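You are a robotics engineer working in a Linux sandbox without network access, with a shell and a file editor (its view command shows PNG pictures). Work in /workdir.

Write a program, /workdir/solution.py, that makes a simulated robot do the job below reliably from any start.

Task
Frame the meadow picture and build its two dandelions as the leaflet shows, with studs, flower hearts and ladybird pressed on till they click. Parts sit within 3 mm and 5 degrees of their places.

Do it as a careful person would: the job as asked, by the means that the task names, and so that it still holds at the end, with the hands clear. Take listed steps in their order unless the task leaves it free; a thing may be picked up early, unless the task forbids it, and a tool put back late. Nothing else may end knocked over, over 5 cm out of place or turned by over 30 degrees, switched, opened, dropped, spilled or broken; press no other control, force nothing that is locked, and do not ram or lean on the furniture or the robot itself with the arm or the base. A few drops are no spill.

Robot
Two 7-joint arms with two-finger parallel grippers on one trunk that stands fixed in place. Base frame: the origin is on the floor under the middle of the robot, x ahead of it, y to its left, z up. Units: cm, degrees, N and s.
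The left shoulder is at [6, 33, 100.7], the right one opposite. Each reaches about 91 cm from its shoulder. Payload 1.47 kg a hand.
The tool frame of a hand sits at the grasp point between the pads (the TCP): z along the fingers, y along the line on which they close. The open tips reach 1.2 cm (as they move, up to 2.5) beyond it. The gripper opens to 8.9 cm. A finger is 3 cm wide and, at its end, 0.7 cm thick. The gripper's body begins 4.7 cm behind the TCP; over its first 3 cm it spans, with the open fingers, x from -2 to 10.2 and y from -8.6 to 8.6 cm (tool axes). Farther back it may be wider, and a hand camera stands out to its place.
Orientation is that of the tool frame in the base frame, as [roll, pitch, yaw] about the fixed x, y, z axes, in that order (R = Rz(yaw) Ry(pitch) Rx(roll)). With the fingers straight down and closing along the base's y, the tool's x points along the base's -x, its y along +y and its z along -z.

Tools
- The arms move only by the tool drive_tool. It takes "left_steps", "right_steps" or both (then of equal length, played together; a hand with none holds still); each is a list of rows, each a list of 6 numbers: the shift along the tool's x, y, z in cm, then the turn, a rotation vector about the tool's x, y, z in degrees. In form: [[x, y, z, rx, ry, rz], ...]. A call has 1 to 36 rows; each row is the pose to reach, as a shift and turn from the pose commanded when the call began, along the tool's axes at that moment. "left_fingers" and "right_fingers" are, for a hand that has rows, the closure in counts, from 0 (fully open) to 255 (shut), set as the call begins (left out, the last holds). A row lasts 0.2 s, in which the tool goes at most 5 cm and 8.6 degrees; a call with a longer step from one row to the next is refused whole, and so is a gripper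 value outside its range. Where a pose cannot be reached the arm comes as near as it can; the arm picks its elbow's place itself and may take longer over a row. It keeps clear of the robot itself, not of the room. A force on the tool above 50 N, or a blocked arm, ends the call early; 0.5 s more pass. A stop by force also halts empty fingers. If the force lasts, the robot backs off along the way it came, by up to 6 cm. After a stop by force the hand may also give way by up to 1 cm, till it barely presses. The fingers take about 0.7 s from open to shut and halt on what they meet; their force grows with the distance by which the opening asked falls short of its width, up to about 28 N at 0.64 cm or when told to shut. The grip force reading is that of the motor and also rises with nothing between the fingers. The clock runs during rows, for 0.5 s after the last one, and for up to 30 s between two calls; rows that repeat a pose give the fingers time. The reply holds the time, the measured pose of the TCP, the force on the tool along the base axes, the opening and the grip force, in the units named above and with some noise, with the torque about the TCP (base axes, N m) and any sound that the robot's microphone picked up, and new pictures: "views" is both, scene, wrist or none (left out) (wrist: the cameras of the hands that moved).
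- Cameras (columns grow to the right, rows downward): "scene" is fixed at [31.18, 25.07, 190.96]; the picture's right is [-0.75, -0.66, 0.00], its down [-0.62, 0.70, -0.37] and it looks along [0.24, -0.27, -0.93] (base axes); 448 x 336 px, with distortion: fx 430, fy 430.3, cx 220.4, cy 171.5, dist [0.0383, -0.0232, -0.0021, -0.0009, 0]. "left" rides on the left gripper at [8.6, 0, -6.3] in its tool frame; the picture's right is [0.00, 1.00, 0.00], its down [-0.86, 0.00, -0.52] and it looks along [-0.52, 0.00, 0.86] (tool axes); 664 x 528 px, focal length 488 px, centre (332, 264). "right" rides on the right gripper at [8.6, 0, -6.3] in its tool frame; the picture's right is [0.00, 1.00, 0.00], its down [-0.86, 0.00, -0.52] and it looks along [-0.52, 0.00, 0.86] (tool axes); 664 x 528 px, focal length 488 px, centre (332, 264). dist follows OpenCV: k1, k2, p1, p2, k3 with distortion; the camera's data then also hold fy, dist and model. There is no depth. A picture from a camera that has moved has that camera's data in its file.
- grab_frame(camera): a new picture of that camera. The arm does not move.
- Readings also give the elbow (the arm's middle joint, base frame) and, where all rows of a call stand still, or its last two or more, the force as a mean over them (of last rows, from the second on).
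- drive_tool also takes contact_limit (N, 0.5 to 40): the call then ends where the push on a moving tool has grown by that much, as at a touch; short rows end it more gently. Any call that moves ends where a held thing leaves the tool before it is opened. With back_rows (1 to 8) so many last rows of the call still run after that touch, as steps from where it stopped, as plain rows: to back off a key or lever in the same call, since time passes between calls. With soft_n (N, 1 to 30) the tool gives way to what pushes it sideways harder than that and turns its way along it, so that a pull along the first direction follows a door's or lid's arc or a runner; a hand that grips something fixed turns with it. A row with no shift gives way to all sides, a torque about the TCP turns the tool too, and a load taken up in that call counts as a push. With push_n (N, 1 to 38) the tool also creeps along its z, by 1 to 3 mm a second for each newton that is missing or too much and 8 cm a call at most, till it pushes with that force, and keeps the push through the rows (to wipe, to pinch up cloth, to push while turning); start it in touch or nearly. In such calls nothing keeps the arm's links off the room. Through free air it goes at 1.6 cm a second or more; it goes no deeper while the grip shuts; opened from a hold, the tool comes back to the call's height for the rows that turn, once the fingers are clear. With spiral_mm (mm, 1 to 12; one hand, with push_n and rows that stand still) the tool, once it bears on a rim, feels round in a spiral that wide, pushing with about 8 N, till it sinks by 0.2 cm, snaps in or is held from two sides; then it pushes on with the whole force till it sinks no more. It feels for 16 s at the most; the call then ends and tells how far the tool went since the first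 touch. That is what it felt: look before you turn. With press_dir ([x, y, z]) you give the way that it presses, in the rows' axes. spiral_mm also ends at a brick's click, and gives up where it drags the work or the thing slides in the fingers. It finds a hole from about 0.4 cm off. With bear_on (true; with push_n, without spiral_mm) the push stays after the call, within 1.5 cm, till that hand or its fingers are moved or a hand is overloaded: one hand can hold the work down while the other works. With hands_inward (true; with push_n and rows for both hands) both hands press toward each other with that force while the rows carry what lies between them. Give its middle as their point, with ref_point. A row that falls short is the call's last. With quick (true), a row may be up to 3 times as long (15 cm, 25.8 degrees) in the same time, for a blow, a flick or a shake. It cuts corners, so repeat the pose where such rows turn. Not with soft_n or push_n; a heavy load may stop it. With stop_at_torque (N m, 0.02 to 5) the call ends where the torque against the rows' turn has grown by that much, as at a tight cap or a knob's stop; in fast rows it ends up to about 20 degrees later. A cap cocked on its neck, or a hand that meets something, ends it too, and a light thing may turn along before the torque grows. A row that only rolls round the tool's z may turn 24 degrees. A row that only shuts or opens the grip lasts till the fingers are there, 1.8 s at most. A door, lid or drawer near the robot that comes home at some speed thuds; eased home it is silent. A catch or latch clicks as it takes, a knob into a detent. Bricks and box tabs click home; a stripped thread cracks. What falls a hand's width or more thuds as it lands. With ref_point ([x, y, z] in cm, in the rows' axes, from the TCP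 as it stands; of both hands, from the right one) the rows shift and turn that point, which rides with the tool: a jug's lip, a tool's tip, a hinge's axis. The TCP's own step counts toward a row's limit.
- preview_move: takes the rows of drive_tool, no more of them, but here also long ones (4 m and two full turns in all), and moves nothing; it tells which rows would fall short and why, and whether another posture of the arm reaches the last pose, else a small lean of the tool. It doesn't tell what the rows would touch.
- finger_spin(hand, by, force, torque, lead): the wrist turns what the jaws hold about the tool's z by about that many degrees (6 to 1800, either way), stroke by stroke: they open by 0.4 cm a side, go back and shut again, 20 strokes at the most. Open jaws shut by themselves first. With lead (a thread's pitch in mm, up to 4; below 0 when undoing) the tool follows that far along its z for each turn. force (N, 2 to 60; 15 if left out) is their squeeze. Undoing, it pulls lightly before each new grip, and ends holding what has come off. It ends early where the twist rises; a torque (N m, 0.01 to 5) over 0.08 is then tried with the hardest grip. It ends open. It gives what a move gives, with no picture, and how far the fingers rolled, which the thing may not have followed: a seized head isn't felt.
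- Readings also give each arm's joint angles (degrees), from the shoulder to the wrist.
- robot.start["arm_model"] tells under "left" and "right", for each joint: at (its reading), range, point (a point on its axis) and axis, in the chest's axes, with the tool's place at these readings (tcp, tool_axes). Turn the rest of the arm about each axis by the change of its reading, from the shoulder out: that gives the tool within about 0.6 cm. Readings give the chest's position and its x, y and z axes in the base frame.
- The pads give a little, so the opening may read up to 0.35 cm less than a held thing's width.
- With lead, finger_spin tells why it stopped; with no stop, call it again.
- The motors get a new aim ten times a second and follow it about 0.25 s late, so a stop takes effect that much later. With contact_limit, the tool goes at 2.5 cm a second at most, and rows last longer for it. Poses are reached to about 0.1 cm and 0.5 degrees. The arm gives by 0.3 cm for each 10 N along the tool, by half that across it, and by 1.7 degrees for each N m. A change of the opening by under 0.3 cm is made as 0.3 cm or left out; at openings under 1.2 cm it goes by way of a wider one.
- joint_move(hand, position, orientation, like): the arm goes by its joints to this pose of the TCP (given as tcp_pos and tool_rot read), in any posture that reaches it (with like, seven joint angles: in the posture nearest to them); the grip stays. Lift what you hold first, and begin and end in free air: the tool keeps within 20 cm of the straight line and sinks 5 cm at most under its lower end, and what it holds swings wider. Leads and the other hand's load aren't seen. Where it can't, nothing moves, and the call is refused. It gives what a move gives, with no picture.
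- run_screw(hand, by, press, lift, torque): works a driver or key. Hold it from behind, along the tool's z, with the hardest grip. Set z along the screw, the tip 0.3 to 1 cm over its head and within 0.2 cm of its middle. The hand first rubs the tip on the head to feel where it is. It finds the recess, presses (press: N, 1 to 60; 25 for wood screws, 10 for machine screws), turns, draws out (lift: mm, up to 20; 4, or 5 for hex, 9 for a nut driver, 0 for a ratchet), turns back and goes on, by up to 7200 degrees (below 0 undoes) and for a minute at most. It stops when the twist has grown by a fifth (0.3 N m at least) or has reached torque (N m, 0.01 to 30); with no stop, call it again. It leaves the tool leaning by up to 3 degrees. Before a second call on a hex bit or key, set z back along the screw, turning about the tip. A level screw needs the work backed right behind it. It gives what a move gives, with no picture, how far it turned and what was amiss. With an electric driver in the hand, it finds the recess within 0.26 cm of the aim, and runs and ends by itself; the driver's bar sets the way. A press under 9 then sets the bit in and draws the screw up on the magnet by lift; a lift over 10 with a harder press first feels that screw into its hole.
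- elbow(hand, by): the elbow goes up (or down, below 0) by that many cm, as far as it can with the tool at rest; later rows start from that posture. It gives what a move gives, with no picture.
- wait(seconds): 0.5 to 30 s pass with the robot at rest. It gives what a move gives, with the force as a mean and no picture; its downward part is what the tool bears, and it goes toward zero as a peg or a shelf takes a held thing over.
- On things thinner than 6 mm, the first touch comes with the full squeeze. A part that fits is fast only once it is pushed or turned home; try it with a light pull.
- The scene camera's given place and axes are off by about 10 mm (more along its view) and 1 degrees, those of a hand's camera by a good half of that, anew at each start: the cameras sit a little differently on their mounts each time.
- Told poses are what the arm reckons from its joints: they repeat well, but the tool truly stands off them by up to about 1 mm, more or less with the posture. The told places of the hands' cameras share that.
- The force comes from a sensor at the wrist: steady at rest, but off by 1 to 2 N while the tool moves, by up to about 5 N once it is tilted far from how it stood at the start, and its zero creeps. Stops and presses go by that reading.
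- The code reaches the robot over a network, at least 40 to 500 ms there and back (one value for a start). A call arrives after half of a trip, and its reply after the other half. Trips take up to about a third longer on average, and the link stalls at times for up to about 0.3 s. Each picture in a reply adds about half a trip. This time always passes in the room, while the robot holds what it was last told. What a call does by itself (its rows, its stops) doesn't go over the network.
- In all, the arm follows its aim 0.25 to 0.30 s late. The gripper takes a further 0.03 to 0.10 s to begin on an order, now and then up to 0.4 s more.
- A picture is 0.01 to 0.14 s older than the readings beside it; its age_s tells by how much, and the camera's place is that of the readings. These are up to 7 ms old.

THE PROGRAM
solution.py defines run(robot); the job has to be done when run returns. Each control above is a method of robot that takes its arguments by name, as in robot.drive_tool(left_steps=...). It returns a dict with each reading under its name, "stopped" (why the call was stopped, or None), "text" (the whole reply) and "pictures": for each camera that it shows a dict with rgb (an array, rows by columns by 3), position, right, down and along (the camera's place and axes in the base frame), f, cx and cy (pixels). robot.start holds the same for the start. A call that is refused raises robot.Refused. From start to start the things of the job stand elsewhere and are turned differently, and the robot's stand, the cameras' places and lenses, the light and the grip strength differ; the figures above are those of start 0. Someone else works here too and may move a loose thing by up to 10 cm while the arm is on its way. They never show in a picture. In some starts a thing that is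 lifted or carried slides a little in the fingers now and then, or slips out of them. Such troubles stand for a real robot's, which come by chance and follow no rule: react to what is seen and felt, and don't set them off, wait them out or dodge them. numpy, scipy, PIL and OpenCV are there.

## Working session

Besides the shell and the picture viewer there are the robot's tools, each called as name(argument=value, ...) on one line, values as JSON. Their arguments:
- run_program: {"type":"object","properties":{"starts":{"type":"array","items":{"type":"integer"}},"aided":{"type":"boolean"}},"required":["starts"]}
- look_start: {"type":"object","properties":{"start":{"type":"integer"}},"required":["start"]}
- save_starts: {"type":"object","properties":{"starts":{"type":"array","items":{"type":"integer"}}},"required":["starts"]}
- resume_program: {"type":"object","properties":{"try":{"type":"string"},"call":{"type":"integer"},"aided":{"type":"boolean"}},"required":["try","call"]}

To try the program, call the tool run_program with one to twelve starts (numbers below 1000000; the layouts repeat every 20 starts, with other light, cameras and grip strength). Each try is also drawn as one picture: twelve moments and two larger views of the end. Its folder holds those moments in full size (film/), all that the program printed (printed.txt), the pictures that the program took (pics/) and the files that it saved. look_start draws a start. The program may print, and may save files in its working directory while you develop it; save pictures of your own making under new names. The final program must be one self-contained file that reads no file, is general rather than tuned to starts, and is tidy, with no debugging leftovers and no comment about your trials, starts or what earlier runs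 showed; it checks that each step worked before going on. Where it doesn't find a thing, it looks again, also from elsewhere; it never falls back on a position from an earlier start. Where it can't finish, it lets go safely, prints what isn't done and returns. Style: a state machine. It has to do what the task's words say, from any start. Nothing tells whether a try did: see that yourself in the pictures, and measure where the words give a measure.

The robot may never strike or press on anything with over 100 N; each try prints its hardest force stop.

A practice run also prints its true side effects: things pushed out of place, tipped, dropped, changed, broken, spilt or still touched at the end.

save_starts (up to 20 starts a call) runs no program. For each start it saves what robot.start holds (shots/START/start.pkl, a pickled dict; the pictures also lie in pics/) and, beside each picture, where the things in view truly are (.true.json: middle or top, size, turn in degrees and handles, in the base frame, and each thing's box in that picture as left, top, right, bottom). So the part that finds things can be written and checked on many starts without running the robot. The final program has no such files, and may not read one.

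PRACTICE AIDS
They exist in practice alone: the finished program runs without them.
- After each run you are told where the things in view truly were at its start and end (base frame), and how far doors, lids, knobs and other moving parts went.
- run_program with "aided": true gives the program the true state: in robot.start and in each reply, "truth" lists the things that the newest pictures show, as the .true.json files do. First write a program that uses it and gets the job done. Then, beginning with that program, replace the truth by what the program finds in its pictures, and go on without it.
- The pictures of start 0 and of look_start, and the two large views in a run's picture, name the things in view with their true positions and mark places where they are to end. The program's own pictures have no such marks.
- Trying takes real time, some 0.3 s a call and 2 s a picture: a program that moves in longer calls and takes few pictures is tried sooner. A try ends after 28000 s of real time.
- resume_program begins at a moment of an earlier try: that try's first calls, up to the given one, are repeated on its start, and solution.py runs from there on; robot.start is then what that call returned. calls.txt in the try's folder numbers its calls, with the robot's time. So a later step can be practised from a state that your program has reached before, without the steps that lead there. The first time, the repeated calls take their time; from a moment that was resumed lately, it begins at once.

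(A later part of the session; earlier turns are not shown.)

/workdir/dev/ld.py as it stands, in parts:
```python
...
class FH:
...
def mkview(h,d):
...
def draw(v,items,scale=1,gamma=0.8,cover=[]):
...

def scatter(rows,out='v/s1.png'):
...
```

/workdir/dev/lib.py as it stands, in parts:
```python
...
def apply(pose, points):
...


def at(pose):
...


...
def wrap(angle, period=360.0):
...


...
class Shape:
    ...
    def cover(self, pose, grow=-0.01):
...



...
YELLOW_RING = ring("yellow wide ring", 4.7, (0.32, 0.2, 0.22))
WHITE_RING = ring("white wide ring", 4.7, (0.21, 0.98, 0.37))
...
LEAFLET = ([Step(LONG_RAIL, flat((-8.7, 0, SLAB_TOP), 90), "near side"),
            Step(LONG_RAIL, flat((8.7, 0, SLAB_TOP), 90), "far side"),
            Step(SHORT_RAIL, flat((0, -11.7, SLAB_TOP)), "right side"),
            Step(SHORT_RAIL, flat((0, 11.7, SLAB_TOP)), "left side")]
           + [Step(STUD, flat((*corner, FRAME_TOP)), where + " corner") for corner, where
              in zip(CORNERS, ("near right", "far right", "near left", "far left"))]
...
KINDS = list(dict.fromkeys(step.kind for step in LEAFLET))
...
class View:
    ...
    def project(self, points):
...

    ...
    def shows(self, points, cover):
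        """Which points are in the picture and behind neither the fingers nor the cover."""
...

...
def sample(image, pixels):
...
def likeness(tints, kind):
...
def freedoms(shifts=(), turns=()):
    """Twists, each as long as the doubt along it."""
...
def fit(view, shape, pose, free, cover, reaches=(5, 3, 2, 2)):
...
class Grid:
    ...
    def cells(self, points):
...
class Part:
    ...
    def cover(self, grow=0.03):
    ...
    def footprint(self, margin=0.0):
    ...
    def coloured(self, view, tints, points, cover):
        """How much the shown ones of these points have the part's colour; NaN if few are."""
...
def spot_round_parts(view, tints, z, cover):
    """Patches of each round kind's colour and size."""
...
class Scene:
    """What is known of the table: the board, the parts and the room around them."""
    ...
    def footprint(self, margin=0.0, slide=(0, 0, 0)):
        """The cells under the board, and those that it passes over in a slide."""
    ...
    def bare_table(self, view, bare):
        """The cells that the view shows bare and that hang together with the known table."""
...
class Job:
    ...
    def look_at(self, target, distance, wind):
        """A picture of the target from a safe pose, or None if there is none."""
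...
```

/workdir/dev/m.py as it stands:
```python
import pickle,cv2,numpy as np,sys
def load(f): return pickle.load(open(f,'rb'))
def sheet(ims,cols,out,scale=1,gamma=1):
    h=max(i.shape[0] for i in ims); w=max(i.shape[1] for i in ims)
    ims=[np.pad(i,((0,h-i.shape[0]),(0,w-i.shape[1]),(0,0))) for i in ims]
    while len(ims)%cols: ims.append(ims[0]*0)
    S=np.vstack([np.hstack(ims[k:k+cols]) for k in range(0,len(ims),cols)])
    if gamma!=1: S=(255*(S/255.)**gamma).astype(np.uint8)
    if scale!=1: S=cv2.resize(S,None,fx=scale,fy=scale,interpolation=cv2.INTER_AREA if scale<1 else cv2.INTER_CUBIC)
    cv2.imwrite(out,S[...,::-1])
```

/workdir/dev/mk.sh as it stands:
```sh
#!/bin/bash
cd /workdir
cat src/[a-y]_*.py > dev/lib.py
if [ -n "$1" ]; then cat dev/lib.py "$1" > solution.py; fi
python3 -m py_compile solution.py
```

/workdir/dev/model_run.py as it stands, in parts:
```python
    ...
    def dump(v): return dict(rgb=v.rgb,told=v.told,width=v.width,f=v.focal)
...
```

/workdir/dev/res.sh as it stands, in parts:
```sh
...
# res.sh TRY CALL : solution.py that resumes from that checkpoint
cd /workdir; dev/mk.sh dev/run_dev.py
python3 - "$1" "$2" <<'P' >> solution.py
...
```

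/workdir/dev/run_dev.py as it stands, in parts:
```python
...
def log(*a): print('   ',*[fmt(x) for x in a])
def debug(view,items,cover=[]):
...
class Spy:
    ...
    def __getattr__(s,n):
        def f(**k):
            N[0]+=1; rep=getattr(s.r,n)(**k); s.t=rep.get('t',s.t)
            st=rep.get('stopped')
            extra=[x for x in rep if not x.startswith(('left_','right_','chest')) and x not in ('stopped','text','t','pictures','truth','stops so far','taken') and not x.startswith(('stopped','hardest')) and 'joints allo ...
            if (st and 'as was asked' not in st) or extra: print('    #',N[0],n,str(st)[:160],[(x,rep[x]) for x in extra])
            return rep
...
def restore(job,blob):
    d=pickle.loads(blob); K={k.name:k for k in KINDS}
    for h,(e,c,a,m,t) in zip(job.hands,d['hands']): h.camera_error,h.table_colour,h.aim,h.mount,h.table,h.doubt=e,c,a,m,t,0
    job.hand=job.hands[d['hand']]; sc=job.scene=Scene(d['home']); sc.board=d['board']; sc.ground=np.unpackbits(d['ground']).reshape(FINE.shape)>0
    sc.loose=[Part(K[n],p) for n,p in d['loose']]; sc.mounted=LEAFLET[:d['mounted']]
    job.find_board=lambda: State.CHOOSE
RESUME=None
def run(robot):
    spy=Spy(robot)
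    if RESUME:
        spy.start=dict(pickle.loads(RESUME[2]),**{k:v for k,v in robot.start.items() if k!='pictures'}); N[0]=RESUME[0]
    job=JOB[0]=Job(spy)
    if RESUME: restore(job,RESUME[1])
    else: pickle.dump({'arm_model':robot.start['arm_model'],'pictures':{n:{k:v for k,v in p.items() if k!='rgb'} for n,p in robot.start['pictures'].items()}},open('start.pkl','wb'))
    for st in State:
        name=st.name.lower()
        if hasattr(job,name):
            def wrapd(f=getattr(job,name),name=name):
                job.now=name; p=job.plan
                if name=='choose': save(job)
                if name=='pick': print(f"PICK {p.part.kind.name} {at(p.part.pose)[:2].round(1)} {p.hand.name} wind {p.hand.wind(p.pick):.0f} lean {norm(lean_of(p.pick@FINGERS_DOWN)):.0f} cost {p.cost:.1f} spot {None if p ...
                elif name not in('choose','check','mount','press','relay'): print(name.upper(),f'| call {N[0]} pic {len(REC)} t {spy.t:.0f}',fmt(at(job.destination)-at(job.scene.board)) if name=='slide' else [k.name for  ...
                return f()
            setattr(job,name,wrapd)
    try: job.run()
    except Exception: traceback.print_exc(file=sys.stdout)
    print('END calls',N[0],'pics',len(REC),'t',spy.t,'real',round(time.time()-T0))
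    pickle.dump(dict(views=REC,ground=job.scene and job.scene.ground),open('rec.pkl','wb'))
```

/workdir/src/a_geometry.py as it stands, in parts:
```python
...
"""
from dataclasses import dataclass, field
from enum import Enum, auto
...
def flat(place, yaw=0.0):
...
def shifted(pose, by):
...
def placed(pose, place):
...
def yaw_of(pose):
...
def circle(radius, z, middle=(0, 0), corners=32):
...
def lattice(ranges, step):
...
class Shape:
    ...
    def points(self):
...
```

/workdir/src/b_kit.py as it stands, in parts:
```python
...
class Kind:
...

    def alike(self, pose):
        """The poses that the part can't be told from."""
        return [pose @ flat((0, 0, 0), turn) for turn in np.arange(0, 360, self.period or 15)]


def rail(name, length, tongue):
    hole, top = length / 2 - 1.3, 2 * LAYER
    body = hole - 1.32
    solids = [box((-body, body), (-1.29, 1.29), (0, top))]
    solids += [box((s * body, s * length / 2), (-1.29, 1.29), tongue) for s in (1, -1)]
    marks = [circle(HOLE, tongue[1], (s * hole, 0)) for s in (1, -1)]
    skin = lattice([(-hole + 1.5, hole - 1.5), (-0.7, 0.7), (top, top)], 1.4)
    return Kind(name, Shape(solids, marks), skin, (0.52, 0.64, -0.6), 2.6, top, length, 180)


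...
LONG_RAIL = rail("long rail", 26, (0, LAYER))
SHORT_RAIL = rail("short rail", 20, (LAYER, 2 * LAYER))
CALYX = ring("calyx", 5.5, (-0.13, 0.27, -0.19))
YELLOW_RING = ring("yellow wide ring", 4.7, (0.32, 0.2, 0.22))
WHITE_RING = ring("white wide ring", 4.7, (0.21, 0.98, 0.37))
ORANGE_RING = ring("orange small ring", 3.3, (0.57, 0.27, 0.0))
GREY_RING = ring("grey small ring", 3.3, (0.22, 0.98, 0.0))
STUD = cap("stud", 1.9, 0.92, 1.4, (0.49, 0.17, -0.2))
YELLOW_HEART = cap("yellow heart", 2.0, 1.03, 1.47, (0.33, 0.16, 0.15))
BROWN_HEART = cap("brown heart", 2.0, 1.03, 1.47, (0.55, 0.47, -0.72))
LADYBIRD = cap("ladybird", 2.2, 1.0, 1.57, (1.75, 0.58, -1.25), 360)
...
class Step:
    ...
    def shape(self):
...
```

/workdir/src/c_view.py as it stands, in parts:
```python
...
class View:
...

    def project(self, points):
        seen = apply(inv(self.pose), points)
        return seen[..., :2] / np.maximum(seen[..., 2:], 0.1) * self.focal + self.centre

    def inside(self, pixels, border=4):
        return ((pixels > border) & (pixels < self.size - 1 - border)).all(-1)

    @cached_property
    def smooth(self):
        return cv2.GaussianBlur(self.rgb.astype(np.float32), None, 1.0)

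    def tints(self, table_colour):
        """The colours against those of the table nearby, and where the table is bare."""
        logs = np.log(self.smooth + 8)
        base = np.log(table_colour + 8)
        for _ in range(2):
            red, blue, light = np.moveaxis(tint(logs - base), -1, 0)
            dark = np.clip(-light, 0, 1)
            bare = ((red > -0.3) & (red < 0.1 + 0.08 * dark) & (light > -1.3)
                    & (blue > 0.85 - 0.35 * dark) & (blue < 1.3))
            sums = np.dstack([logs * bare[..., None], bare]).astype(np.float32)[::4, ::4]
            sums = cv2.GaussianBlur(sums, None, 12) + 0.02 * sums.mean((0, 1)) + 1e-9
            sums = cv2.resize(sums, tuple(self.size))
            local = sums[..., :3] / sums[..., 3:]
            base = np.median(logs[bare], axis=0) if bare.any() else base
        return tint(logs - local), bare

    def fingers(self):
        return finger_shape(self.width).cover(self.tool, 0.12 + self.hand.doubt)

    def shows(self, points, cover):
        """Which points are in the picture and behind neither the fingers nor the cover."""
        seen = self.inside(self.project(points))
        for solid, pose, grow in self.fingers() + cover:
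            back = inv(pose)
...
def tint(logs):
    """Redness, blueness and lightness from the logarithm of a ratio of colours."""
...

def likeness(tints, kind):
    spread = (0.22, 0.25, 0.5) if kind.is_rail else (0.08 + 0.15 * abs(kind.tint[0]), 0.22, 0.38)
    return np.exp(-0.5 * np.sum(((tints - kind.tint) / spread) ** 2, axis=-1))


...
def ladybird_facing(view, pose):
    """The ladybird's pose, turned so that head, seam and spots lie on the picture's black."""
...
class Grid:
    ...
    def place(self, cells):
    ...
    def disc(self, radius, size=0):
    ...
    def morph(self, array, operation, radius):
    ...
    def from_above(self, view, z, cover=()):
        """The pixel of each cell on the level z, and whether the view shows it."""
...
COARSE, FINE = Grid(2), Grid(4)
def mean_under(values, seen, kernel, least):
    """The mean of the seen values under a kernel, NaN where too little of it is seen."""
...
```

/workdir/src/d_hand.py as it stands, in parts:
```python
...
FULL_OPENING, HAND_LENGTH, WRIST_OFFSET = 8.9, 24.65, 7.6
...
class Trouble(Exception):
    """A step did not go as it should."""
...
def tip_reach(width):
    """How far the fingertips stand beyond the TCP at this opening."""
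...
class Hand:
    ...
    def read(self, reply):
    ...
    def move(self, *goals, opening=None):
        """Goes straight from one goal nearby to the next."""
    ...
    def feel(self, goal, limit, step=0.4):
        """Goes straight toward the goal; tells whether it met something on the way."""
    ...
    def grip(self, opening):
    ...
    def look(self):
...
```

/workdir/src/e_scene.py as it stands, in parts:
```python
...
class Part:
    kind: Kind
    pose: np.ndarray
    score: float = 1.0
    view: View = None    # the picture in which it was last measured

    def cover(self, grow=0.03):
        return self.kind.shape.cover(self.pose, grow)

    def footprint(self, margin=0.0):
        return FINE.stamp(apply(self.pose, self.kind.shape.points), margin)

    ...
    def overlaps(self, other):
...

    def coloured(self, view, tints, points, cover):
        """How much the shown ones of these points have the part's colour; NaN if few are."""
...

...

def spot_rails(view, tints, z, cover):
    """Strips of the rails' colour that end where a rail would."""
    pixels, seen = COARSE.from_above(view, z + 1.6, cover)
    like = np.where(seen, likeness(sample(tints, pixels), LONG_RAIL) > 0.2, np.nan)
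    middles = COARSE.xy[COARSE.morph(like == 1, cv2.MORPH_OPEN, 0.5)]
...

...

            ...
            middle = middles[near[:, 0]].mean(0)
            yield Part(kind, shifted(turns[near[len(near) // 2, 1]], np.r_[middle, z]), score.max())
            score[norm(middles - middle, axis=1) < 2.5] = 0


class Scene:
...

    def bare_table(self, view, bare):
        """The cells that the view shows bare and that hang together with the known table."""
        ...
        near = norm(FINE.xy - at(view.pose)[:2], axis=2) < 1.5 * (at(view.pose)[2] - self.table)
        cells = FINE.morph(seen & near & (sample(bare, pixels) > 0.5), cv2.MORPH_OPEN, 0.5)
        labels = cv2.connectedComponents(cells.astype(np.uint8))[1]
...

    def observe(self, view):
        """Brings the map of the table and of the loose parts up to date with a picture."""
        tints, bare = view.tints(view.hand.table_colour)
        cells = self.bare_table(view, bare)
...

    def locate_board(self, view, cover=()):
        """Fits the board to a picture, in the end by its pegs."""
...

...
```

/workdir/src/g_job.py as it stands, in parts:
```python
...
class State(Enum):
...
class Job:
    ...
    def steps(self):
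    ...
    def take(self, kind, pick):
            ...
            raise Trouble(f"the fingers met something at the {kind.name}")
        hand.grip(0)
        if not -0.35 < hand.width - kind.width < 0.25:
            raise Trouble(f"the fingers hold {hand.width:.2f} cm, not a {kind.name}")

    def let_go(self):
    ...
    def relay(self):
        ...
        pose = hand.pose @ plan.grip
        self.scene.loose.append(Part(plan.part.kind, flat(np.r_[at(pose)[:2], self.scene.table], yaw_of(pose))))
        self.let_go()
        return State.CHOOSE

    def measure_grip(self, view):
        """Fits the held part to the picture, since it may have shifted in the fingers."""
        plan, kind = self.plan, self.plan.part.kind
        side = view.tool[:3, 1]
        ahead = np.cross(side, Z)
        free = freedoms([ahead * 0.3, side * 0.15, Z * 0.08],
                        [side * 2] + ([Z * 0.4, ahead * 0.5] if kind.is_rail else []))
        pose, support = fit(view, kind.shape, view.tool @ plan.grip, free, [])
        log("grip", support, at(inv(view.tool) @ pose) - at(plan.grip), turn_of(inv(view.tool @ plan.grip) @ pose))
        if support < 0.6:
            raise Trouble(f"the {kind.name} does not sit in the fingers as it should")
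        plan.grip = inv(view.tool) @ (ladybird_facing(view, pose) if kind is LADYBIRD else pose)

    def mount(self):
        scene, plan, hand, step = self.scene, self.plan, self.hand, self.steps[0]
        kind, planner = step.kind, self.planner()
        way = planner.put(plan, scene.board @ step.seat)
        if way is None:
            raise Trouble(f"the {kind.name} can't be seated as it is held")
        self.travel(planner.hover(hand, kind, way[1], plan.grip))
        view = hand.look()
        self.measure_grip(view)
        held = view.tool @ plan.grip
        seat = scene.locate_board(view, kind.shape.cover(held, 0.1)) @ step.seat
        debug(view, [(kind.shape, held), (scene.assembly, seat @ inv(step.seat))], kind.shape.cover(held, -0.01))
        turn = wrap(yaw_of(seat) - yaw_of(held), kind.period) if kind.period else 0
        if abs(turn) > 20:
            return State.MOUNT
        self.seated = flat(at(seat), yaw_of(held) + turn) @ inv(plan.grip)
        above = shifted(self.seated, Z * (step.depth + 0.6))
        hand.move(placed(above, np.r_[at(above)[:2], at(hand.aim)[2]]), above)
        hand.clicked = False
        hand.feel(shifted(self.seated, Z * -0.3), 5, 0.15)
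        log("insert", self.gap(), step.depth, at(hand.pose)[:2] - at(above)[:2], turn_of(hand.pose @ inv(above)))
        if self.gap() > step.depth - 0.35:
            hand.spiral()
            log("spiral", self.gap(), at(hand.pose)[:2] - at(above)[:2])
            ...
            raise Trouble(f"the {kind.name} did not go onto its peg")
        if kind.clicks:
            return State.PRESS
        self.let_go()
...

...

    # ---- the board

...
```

View /workdir/runs/021_start3/film.png

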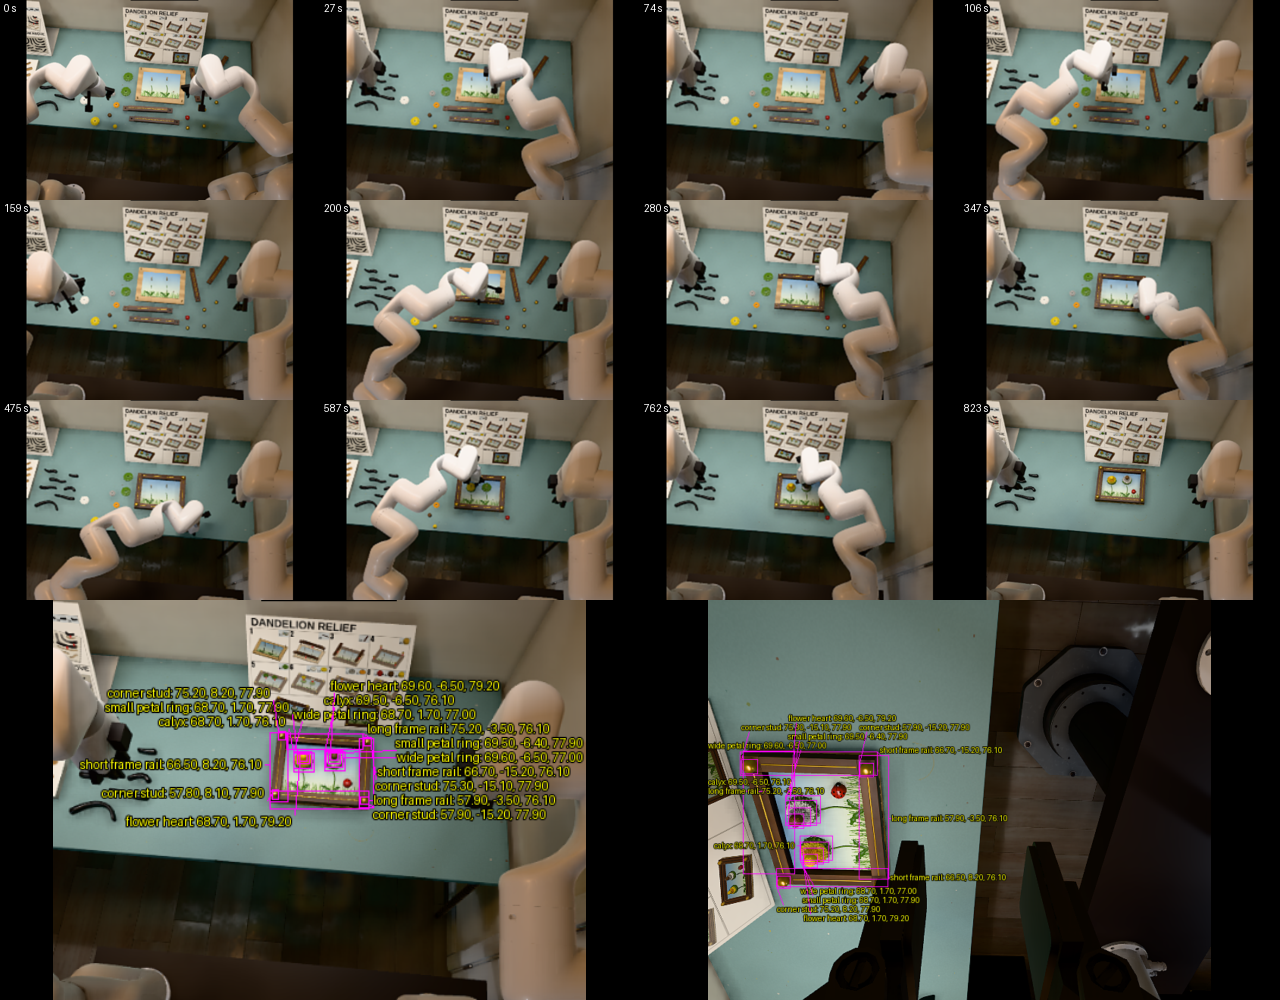

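```bash
cd /workdir; cat >> dev/ld.py <<'E'

K={k.name:k for k in KINDS}
def recs(run): return load(glob.glob(f'runs/{run}*/rec.pkl')[0])['views']
def setup(r):
    h=FH(r); h.table_colour=r['colour']; h.name=r['hand']; v=mkview(h,r)
    S=Scene(r['board']); S.mounted=LEAFLET[:r['mounted']]; S.loose=[Part(K[n],p) for n,p in r['loose']]
    return v,S
E
cat > dev/t15.py <<'E'
from ld import *
ims=[]
for run,k,kind in (('021_start0',58,WHITE_RING),('021_start1',76,YELLOW_RING)):
    r=recs(run)[k]; v,S=setup(r); S.ground=load(f'runs/{run}/rec.pkl')['ground']
    tints,bare=v.tints(v.hand.table_colour); cells=S.bare_table(v,bare); cover=S.cover()
    for p in spot_round_parts(v,tints,S.table,cover):
        pose,sup=fit(v,p.kind.shape,p.pose,freedoms([X/4,Y/4]),cover)
        print(p.kind.name,round(p.score,2),at(p.pose),cells[p.footprint(1.9)&~p.footprint(.4)].mean(),sup,Part(p.kind,pose).coloured(v,tints,p.kind.skin,cover))
    p=[p for p in S.loose if p.kind is kind][0]
    print('old',at(p.pose),np.percentile(sample(tints,v.project(apply(p.pose,kind.skin))[None])[0],[10,50,90],axis=0).round(2).tolist())
    ims+=[draw(v,[(kind.shape,p.pose)]),np.dstack([bare*255,likeness(tints,kind)*255,bare*0]).astype(np.uint8)]
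sheet(ims,2,'v/s1.png',1)
E
python3 dev/t15.py
```

```text
stud 0.43 [68.5        24.25       74.11613202] 0.6104651162790697 0.5153374233128835 0.4431909425483752
white wide ring 0.39 [61.25       20.25       74.11613202] 1.0 1.0 0.45953722171589134
orange small ring 0.36 [68.         24.25       74.11613202] 0.6491228070175439 0.42857142857142855 0.3099911035866198
grey small ring 0.43 [61.5        20.25       74.11613202] 0.8837719298245614 1.0 0.691961252423577
brown heart 0.73 [45.25       20.         74.11613202] 0.3901098901098901 1.0 0.7212972156889542
old [61.1151242  20.12727054 74.11613202] [[0.26, 0.84, -0.25], [0.29, 0.95, 0.03], [0.37, 0.98, 0.15]]
stud 0.39 [65.75       34.5        74.03690866] 0.5755813953488372 0.7096774193548387 0.7516199085266705
stud 0.5 [67.25       32.         74.03690866] 0.6075581395348837 0.7401574803149606 0.8819199977589975
yellow wide ring 0.48 [66.25       33.25       74.03690866] 1.0 1.0 0.4931948241772992
orange small ring 0.5 [66.75       33.25       74.03690866] 0.8508771929824561 1.0 0.6078043429259266
yellow heart 0.4 [65.5        34.25       74.03690866] 0.5631868131868132 0.6691729323308271 0.6941833741465347
yellow heart 0.4 [67.25       34.5        74.03690866] 0.6153846153846154 0.5693430656934306 0.6499913999659904
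brown heart 0.7 [58.75       29.5        74.03690866] 0.7884615384615384 1.0 0.6750852218310474
old [66.25898942 33.23333719 74.03690866] [[0.4, 0.11, -0.16], [0.44, 0.14, -0.05], [0.47, 0.17, 0.07]]
```

View /workdir/v/s1.png

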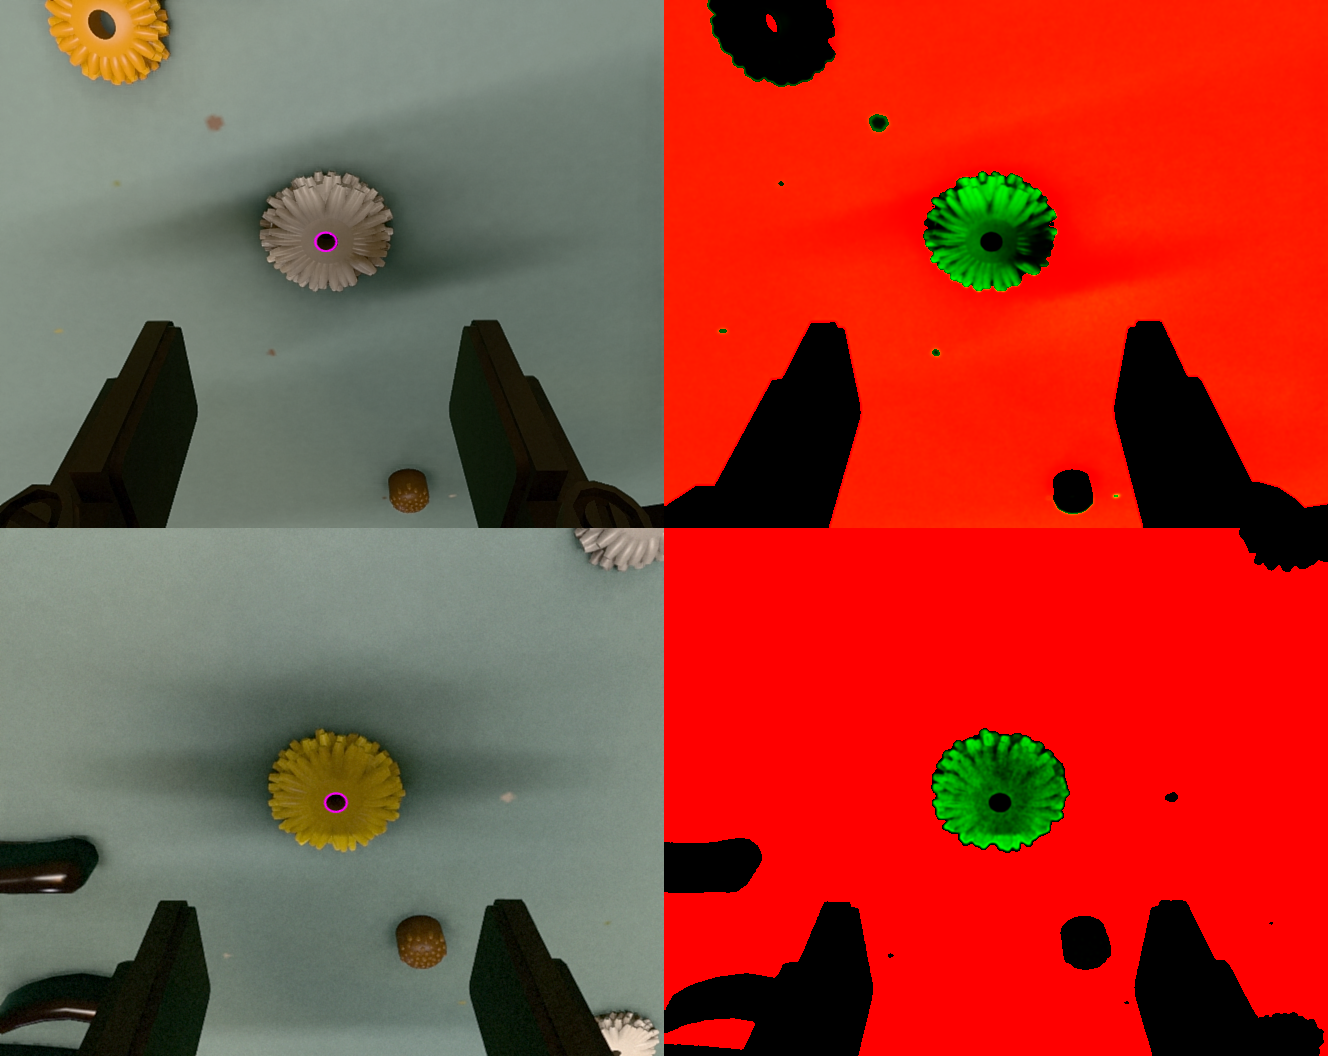

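```bash
cd /workdir; cat > dev/t16.py <<'E'
# tint statistics of loose parts over recorded views
from ld import *
import os
from multiprocessing import Pool
def one(run):
    f=f'runs/{run}/tints.pkl'
    if os.path.exists(f): return load(f)
    R=recs(run); rows=[]
    first=next((r for r in R if r['state']=='pick'),None)
    if first is None: return rows
    for k,r in enumerate(R):
        if r['colour'] is None or r['state'] in('mount','check','press','slide'): continue
        v,S=setup(r); tints,bare=v.tints(v.hand.table_colour)
        parts=[Part(K[n],p) for n,p in first['loose']]
        for p in parts:
            if r['state']!='calibrate' and not any(norm(at(q.pose)-at(p.pose))<.5 for q in S.loose): continue
            pts=apply(p.pose,p.kind.skin); ok=v.shows(pts,S.cover())
            if ok.mean()<(.3 if p.kind.is_rail else .99): continue
            t=sample(tints,v.project(pts[ok])[None])[0]
            if sample(bare,v.project(pts[ok])[None]).mean()>.3: continue
            rows.append((run,k,p.kind.name,np.median(t,0),norm(at(v.pose)-at(p.pose)),t,at(p.pose)))
    pickle.dump(rows,open(f,'wb')); return rows
if __name__=='__main__':
    runs=[os.path.basename(x) for a in sys.argv[1:] for x in sorted(glob.glob(f'runs/{a}*'))]
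    rows=sum(Pool(2).map(one,runs),[])
    col=dict(zip(K,[(120,60,20),(150,90,40),(200,160,60),(40,140,40),(255,255,0),(255,255,255),(255,140,0),(140,140,140),(200,255,0),(90,40,10),(255,0,0)]))
    tag=dict(zip(K,'LRsCYWOGybB'))
    scatter([(tag[r[2]] if r[4]>22 else '.',*r[3],col[r[2]]) for r in rows])
    for n in K:
        T=np.array([r[3] for r in rows if r[2]==n]); print(n,len(T),np.median(T,0).round(2),T.std(0).round(2),T.min(0).round(2),T.max(0).round(2),np.polyfit(T[:,2],T[:,0],1)[0].round(2))
E
python3 dev/t16.py 021
```

```text
long rail 48 [ 0.52  0.76 -0.45] [0.11 0.16 0.19] [ 0.37  0.39 -0.87] [ 0.79  0.92 -0.12] -0.48
short rail 45 [ 0.71  0.43 -0.74] [0.08 0.11 0.14] [ 0.5   0.33 -0.97] [ 0.89  0.8  -0.36] -0.26
stud 75 [ 0.51  0.2  -0.09] [0.04 0.05 0.1 ] [ 0.43  0.14 -0.28] [0.62 0.38 0.19] 0.23
calyx 28 [-0.13  0.29 -0.19] [0.03 0.06 0.11] [-0.15  0.2  -0.56] [-0.03  0.41 -0.13] -0.23
yellow wide ring 25 [0.33 0.19 0.27] [0.05 0.04 0.14] [ 0.31  0.13 -0.06] [0.45 0.3  0.33] -0.34
white wide ring 27 [0.21 0.98 0.39] [0.03 0.01 0.15] [0.17 0.95 0.04] [0.29 0.99 0.46] -0.2
orange small ring 16 [0.58 0.3  0.  ] [0.04 0.1  0.04] [ 0.49  0.18 -0.12] [0.66 0.53 0.09] -0.31
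grey small ring 27 [0.23 0.99 0.05] [0.01 0.   0.04] [ 0.21  0.98 -0.06] [0.27 0.99 0.13] -0.18
yellow heart 21 [0.35 0.15 0.25] [0.02 0.05 0.04] [0.33 0.09 0.18] [0.41 0.24 0.4 ] 0.29
brown heart 42 [ 0.57  0.43 -0.65] [0.04 0.07 0.05] [ 0.49  0.34 -0.75] [ 0.64  0.62 -0.47] 0.05
ladybird 26 [ 1.72  0.66 -1.23] [0.12 0.08 0.11] [ 1.43  0.51 -1.41] [ 1.89  0.95 -1.05] -0.46
```

View /workdir/v/s1.png

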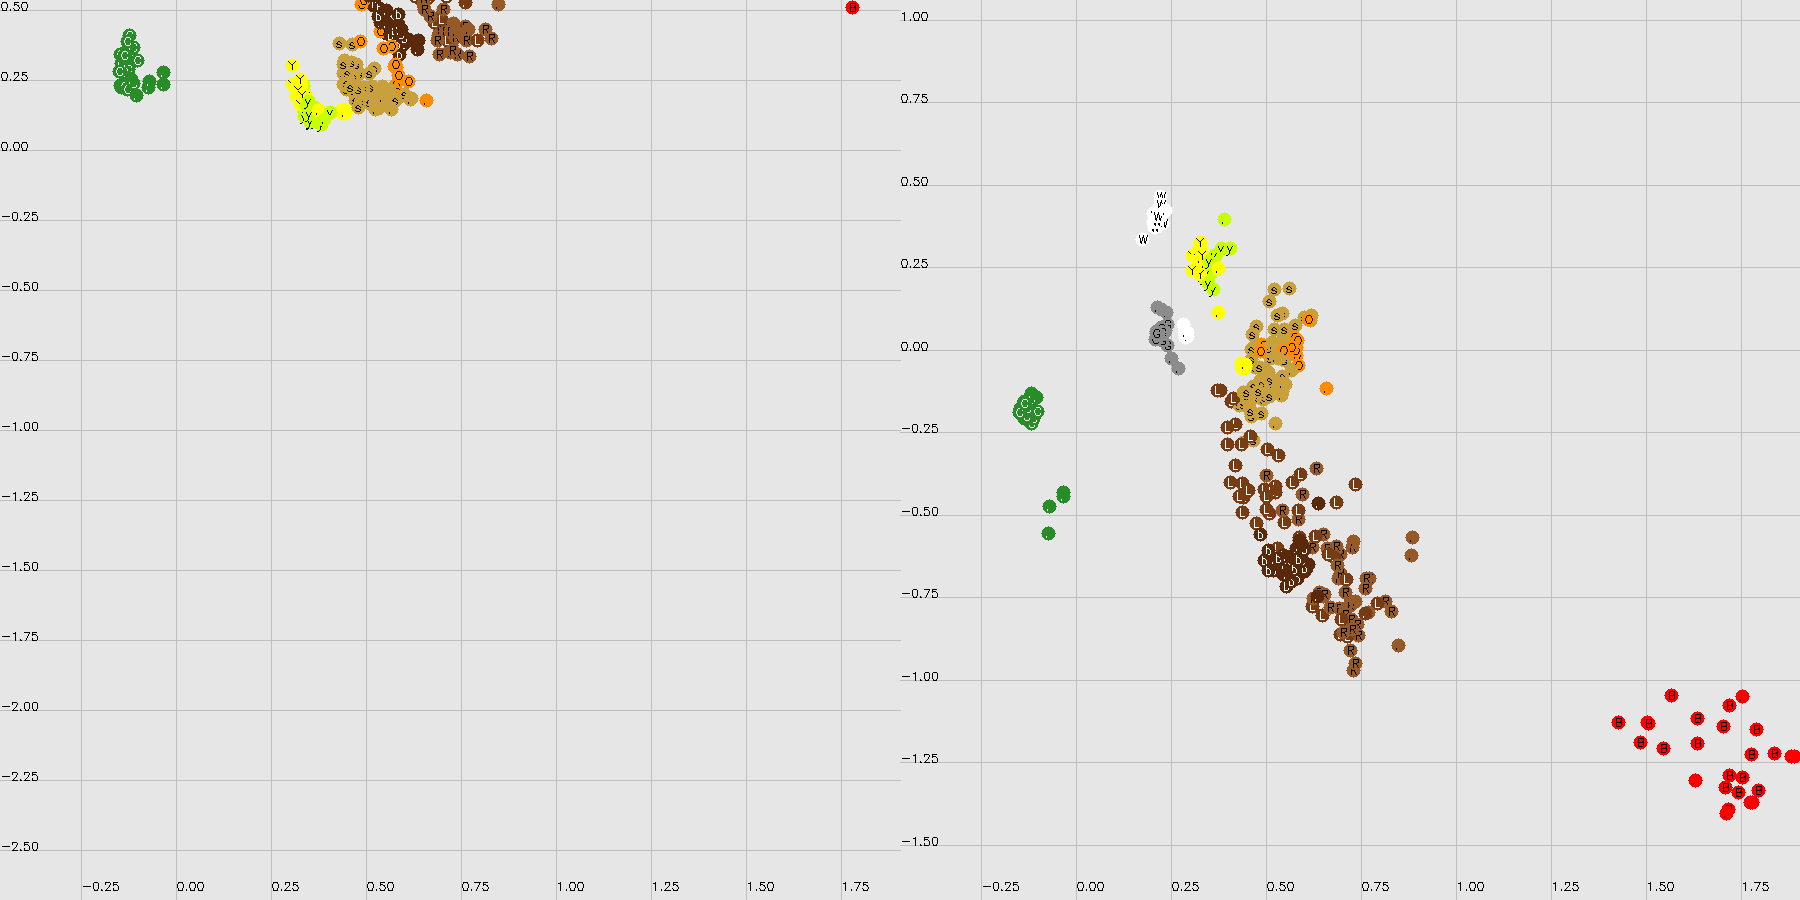

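```bash
cd /workdir; python3 - <<'E'
p='src/a_geometry.py'; s=open(p).read()
s=s.replace("from dataclasses import","from collections import Counter\nfrom dataclasses import")
open(p,'w').write(s)

p='src/c_view.py'; s=open(p).read()
a=s.index('    def tints(self'); b=s.index('    def fingers(self')
s=s[:a]+'''    @cached_property
    def tints(self):
        """The colours against those of the table nearby."""
        logs = np.log(self.smooth + 8)
        base = np.log(self.hand.table_colour + 8)
        for _ in range(2):
            bare = is_bare(tint(logs - base))
            base = np.median(logs[bare], axis=0) if bare.any() else base
        sums = np.dstack([logs * bare[..., None], bare]).astype(np.float32)[::4, ::4]
        sums = cv2.GaussianBlur(sums, None, 12) + 0.02 * np.r_[base, 1] * (bare.mean() + 0.01)
        sums = cv2.resize(sums, tuple(self.size))
        self.bare = bare
        return tint(logs - sums[..., :3] / sums[..., 3:])

    def share(self, test, points, cover):
        """The mean of a test of the tints at the shown ones of these points; NaN if few are."""
        pixels = self.project(points[self.shows(points, cover)])
        return test(sample(self.tints, pixels[None])).mean() if len(pixels) > 3 else np.nan

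'''+s[b:]
s=s.replace("        self.bare = bare\n","")
s=s.replace('''def likeness(tints, kind):
    spread = (0.22, 0.25, 0.5) if kind.is_rail else (0.08 + 0.15 * abs(kind.tint[0]), 0.22, 0.38)
    return np.exp(-0.5 * np.sum(((tints - kind.tint) / spread) ** 2, axis=-1))
''','''def is_bare(tints):
    """Where the tints are those of the table, lit or in shadow."""
    red, blue, light = np.moveaxis(tints, -1, 0)
    dark = np.clip(-light, 0, 1)
    return ((red > -0.3) & (red < 0.1 + 0.08 * dark) & (light > -1.3)
            & (blue > 0.85 - 0.35 * dark) & (blue < 1.3))
''')
open(p,'w').write(s)

p='src/b_kit.py'; s=open(p).read()
s=s.replace('''    def alike(self, pose):''','''    def likeness(self, tints):
        spread = (0.22, 0.27, 0.5) if self.is_rail else (0.08 + 0.15 * abs(self.tint[0]), 0.22, 0.4)
        return np.exp(-0.5 * np.sum(((tints - self.tint) / spread) ** 2, axis=-1))

    def alike(self, pose):''')
s=s.replace("(0.52, 0.64, -0.6)","(0.6, 0.6, -0.6)").replace("(0.32, 0.2, 0.22)","(0.35, 0.19, 0.2)").replace("(0.21, 0.98, 0.37)","(0.23, 0.98, 0.3)").replace("(0.49, 0.17, -0.2)","(0.5, 0.19, -0.15)").replace("(0.33, 0.16, 0.15)","(0.35, 0.15, 0.2)").replace("(-0.13, 0.27, -0.19)","(-0.11, 0.27, -0.25)")
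open(p,'w').write(s)

p='src/e_scene.py'; s=open(p).read()
s=s.replace('''    score: float = 1.0
    view: View = None    # the picture in which it was last measured
''','''    view: View = None    # the picture in which it was last measured
    votes: Counter = field(default_factory=Counter)    # how well each kind has fitted it so far
''')
a=s.index('    def coloured(self'); b=s.index('def spot_rails')
s=s[:a]+'''    def coloured(self, view, points, cover):
        """How much these points of the part's frame have its colour in the picture."""
        return view.share(self.kind.likeness, apply(self.pose, points), cover)

    def sized(self, view, cover):
        """How well the part's outline parts the bare table from the rest."""
        kind, half = self.kind, self.kind.length / 2
        if kind.is_rail:
            beyond = [lattice([(x, x), (-0.8, 0.8), (0, 0)], 0.4) for x in (half + 0.5, -half - 0.5)]
            return float(not any(self.coloured(view, end, cover + self.cover()) > 0.3 for end in beyond))
        around = view.share(is_bare, apply(self.pose, circle(half + 0.3, 0)), cover + self.cover(0.2))
        return around - view.share(is_bare, apply(self.pose, circle(half - 0.35, 0.5)), cover)

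    def measure(self, view, cover):
        """The part as it is fitted to the picture, or None if edges, size or colour don't agree."""
        kind = self.kind
        free = freedoms([X / 2, Y / 2], [2 * Z]) if kind.is_rail else freedoms([X / 4, Y / 4])
        pose, support = fit(view, kind.shape, self.pose, free, cover)
        part = Part(kind, ladybird_facing(view, pose) if kind is LADYBIRD else pose, view)
        size, colour = part.sized(view, cover), part.coloured(view, kind.skin, cover)
        part.votes[kind] = 2 * support if kind.is_rail else size * colour
        part.support = (support, size, colour)
        return part if support > 0.72 and size > 0.45 and colour > 0.15 else None


def spot_round_parts(view, z, cover):
    """Patches of each round kind's colour and size."""
    pixels, seen = FINE.from_above(view, z + 0.75, cover)
    tints = sample(view.tints, pixels)
    for kind in (k for k in KINDS if not k.is_rail):
        like, radius = kind.likeness(tints), kind.width / 2
        around = FINE.disc(radius + 1.1) & ~FINE.disc(radius + 0.45, radius + 1.1)
        score = np.nan_to_num(mean_under(like, seen, FINE.disc(0.85 * radius), 0.95)
                              - mean_under(like, seen, around, 0.75))
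        peaks = (score > 0.25) & (score == FINE.morph(score, cv2.MORPH_DILATE, 1.2))
        for cell in np.argwhere(peaks):
            yield Part(kind, flat(np.r_[FINE.place(cell), z]))


'''+s[b:]
s=s.replace("def spot_rails(view, tints, z, cover)","def spot_rails(view, z, cover)").replace("likeness(sample(tints, pixels), LONG_RAIL)","LONG_RAIL.likeness(sample(view.tints, pixels))").replace("np.r_[middle, z]), score.max())","np.r_[middle, z]))")
s=s.replace("def bare_table(self, view, bare)","def bare_table(self, view)").replace("(sample(bare, pixels) > 0.5)","is_bare(sample(view.tints, pixels))")
a=s.index('        tints, bare = view.tints('); b=s.index('    def locate_board')
s=s[:a]+'''        cells, cover = self.bare_table(view), self.cover()
        self.ground |= cells | self.footprint(1)
        known = [part for part in self.loose if cells[part.footprint()].mean() < 0.4]
        guesses = [p for p in self.loose if p.kind.is_rail
                   and view.shows(apply(p.pose, p.kind.skin), cover).sum() > 6]
        guesses += [p for spot in (spot_rails, spot_round_parts) for p in spot(view, self.table, cover)
                    if cells[p.footprint(1.9) & ~p.footprint(0.4)].mean() > 0.5]
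        found = [part for part in (guess.measure(view, cover) for guess in guesses) if part]
        rivals = [[other.votes for other in found + known if other.overlaps(part)] for part in found]
        for part, votes in zip(found, [sum(votes, Counter()) for votes in rivals]):
            part.votes = votes
        self.loose = []
        for part in sorted(found + known, key=lambda p: -p.votes[p.kind]):
            if not any(part.overlaps(other) for other in self.loose):
                self.loose.append(part)

'''+s[b:]
open(p,'w').write(s)

p='src/g_job.py'; s=open(p).read()
a=s.index('        if kind.clicks:\n            return State.PRESS'); b=s.index('    # ---- the board')
s=s[:a]+'''        self.let_go()
        return State.CHECK

    def gap(self):
        """How far the held part stands above its seat."""
        return at(self.hand.pose)[2] - at(self.seated)[2]

    def check(self):
        """Looks whether the part sits on its seat."""
        scene, step = self.scene, self.steps[0]
        view = self.hand.look()
        others = scene.assembly
        scene.mounted.append(step)
        board = scene.locate_board(view)
        others = others.cover(board, 0.03)
        pose, support = fit(view, step.kind.shape, board @ step.seat,
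                            freedoms([X * 0.1, Y * 0.1, Z * 0.1]), others)
        log("check", str(step), support, at(pose) - at(board @ step.seat), Part(step.kind, pose).coloured(view, step.kind.skin, others))
        if step.kind is LADYBIRD:
            log("heading", yaw_of(inv(board @ step.seat) @ ladybird_facing(view, pose)))
        debug(view, [(scene.assembly, board)])
        self.troubles = self.searches = 0
        return State.PRESS if step.kind.clicks and not self.hand.clicked else State.CHOOSE

    def press(self):
        """Presses the cap home with the tips of the shut fingers."""
        scene, hand, step = self.scene, self.hand, self.scene.mounted[-1]
        top = apply(scene.board @ step.seat, Z * step.kind.height)
        touch = placed(hand.aim, top - hand.aim[:3, 2] * tip_reach(0))
        hand.move(shifted(touch, Z * 1.2), opening=0)
        for force in (20, 28, 36):
            hand.feel(shifted(touch, Z * -3), force, 0.15)
            log("press", force, hand.clicked, at(hand.pose) - at(touch), hand.force)
            hand.move(shifted(touch, Z * 1.2))
            if hand.clicked:
                return State.CHOOSE
        raise Trouble(f"the {step} did not click")

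'''+s[b:]
s=s.replace('''        hand.grip(0)
        if not''','''        hand.grip(0)
        log("width", hand.width)
        if not''')
s=s.replace("self.scene.loose.append(Part(plan.part.kind, flat(np.r_[at(pose)[:2], self.scene.table], yaw_of(pose))))","plan.part.pose = flat(np.r_[at(pose)[:2], self.scene.table], yaw_of(pose))\n        self.scene.loose.append(plan.part)")
open(p,'w').write(s)
p='src/d_hand.py'; s=open(p).read()
import re
s=re.sub(r'        log\("cam".*\n','',s)
open(p,'w').write(s)
p='dev/run_dev.py'; s=open(p).read()
s=s.replace("sc.loose=[Part(K[n],p) for","sc.loose=[Part(K[n],p,None,Counter({K[n]:1})) for")
open(p,'w').write(s)
E
sed -i 's/tints,bare=v.tints(v.hand.table_colour)/tints=v.tints; bare=is_bare(tints)/' dev/t16.py
cat > dev/t17.py <<'E'
# single-view detection against the known parts
from ld import *
import os
from multiprocessing import Pool
def one(run):
    R=recs(run); G=load(f'runs/{run}/rec.pkl')['ground']; out=[]; n=0
    first=next((r for r in R if r['state']=='pick'),None)
    if first is None: return out,0
    col={r['hand']:r['colour'] for r in R if r['colour'] is not None}
    for k,r in enumerate(R):
        if r['colour'] is None or r['state'] not in('calibrate','search','pick'): continue
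        v,S=setup(r); S.ground=G.copy()
        ref=[Part(K[n],p) for n,p in (first if not r['mounted'] else r)['loose']]; S.loose=[]
        S.observe(v)
        for p in S.loose:
            q=[q for q in ref if q.overlaps(p)]
            if not q or q[0].kind is not p.kind or norm(at(p.pose)[:2]-at(q[0].pose)[:2])>.6: out.append(f'{run} {k} FALSE {p.kind.name} {at(p.pose)[:2].round(1)} {np.round(p.support,2)} is {q and q[0].kind.name}')
            elif len(p.votes)>1 and p.votes.most_common(2)[1][1]>.7*p.votes[p.kind]: out.append(f'{run} {k} close {[(a.name,round(b,2)) for a,b in p.votes.most_common(2)]}')
        for q in ref:
            pts=apply(q.pose,np.vstack([q.kind.shape.points*(1.15,1.5,1) if q.kind.is_rail else circle(q.kind.width/2+1,0)]))
            if v.shows(pts,S.cover()).all() and norm(at(v.pose)[:2]-at(q.pose)[:2])<1.3*(at(v.pose)[2]-74):
                n+=1
                if not any(p.overlaps(q) for p in S.loose):
                    pose,sup=fit(v,q.kind.shape,q.pose,freedoms([X/4,Y/4]),S.cover()); m=Part(q.kind,pose)
                    out.append(f'{run} {k} miss {q.kind.name} {at(q.pose)[:2].round(1)} d {norm(at(v.pose)-at(q.pose)):.0f} {sup:.2f} {m.sized(v,S.cover()):.2f} {m.coloured(v,q.kind.skin,S.cover()):.2f}')
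    return out,n
if __name__=='__main__':
    runs=[os.path.basename(x) for a in sys.argv[1:] for x in sorted(glob.glob(f'runs/{a}*'))]
    for o,n in Pool(2).map(one,runs,1): print('\n'.join(o)); print('n',n)
E
dev/mk.sh dev/run_dev.py; time python3 dev/t17.py 021
```

```text
021_start0 7 FALSE yellow heart [52.  19.8] [0.72 0.65 0.88] is yellow wide ring
021_start0 7 FALSE stud [69.3 23.4] [0.74 0.68 0.69] is orange small ring
021_start0 7 FALSE brown heart [ 77.9 -23. ] [0.74 0.55 0.54] is short rail
021_start0 8 FALSE yellow heart [50.7 20.5] [0.77 0.63 0.88] is yellow wide ring
021_start0 8 FALSE white wide ring [59.8 18.7] [0.8  0.45 0.57] is white wide ring
021_start0 18 FALSE grey small ring [80.8 26.4] [0.89 0.79 0.88] is grey small ring
021_start0 59 FALSE white wide ring [61.1 20. ] [1.   1.   0.97] is grey small ring
021_start0 61 FALSE white wide ring [61.1 20.1] [1.   1.   0.95] is grey small ring
021_start0 63 FALSE white wide ring [61.1 20.1] [1.   1.   0.97] is grey small ring
021_start0 65 FALSE orange small ring [69.3 24.2] [1.   1.   0.96] is orange small ring
021_start0 65 FALSE white wide ring [61.1 20.1] [1.   1.   0.94] is grey small ring
021_start0 67 FALSE white wide ring [61.1 20. ] [1.   1.   0.96] is grey small ring
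n 76
021_start1 7 FALSE orange small ring [63.6 14.4] [1.   1.   0.95] is orange small ring
021_start1 17 FALSE orange small ring [63.7 14.5] [1.   1.   0.95] is orange small ring
021_start1 18 FALSE orange small ring [63.6 14.4] [1.   1.   0.93] is orange small ring
021_start1 20 FALSE stud [63.5 15.2] [0.75 0.61 0.71] is orange small ring
021_start1 22 FALSE orange small ring [63.7 14.5] [1.   1.   0.93] is orange small ring
021_start1 28 FALSE stud [67.9 33.1] [0.74 0.83 0.36] is yellow wide ring
021_start1 37 FALSE orange small ring [63.7 14.4] [1.   1.   0.96] is orange small ring
021_start1 40 FALSE grey small ring [53.3 18.5] [1.   0.48 0.48] is white wide ring
021_start1 54 miss ladybird [ 59.9 -36.7] d 20 0.95 0.63 0.20
021_start1 77 FALSE yellow wide ring [66.2 33.2] [1.  1.  0.9] is orange small ring
021_start1 79 FALSE yellow wide ring [66.2 33.2] [1.   1.   0.89] is orange small ring
021_start1 81 FALSE yellow wide ring [66.2 33.2] [1.  1.  0.9] is orange small ring
021_start1 83 FALSE yellow wide ring [66.3 33.2] [1.   1.   0.86] is orange small ring
021_start1 85 FALSE yellow wide ring [66.2 33.2] [1.  1.  0.9] is orange small ring
021_start1 85 miss orange small ring [63.7 14.6] d 46 0.61 1.00 0.90
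021_start1 86 FALSE orange small ring [63.6 14.5] [1.   1.   0.95] is stud
n 144
021_start3 17 miss long rail [52.4  2.3] d 43 0.79 1.00 0.19
n 66
real	1m7.961s
user	2m11.104s
sys	0m2.404s
```

```bash
cd /workdir; python3 - <<'E'
p='src/e_scene.py'; s=open(p).read()
s=s.replace('''        part.votes[kind] = 2 * support if kind.is_rail else size * colour
        part.support = (support, size, colour)
        return part if support > 0.72 and size > 0.45 and colour > 0.15 else None
''','''        part.votes[kind] = support * size * (2 if kind.is_rail else colour)
        part.support = (support, size, colour)
        return part if support * size > (0.72 if kind.is_rail else 0.55) and colour > 0.15 else None
''')
open(p,'w').write(s)
p='dev/run_dev.py'; s=open(p).read()
s=s.replace("    print('END calls'","""    if 'truth' in robot.start: verdict(robot,job)
    print('END calls'""")
s=s.replace("RESUME=None\n",'''RESUME=None
TRUTH=[]
def things(t): return t['things'] if isinstance(t,dict) else t
def verdict(robot,job):
    T=things(robot.grab_frame(camera='scene')['truth'])
    try:
        job.hand.grip(FULL_OPENING); job.look_at(at(job.scene.board),42,300); T=T+things(TRUTH[-1][1])
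    except Exception as e: print('verdict look',e)
    b=[t for t in T if t['name']=='meadow picture']
    if not b: print('VERDICT no board'); return
    B=flat((*b[0]['centre'][:2],74),b[0]['yaw']+90); bad=[]; o=[]
    for st in LEAFLET:
        want=apply(B@st.seat,Z*st.kind.height/2); t=min(T,key=lambda t:norm(t['centre']-want)); d=t['centre']-want
        if norm(d[:2])>.3 or abs(d[2])>.11 or abs(t['size'][0]-st.kind.length)>.15 and abs(t['size'][1]-st.kind.length)>.15: bad.append((str(st),t['name'],d.round(2).tolist()))
        if st.kind is LADYBIRD: o=wrap(t['yaw']-b[0]['yaw'])
    print('VERDICT','OK' if not bad and abs(o)<5 else 'FAIL',bad[:4],'ladybird',o,'board',b[0]['centre'],b[0]['yaw'])
''')
s=s.replace("            st=rep.get('stopped')\n","            st=rep.get('stopped')\n            if rep.get('truth') and rep.get('pictures'): TRUTH.append((len(REC),rep['truth']))\n")
s=s.replace("dict(views=REC,ground","dict(truth=TRUTH,views=REC,ground")
open(p,'w').write(s)
E
dev/mk.sh dev/run_dev.py
```

```text
(no output)
```

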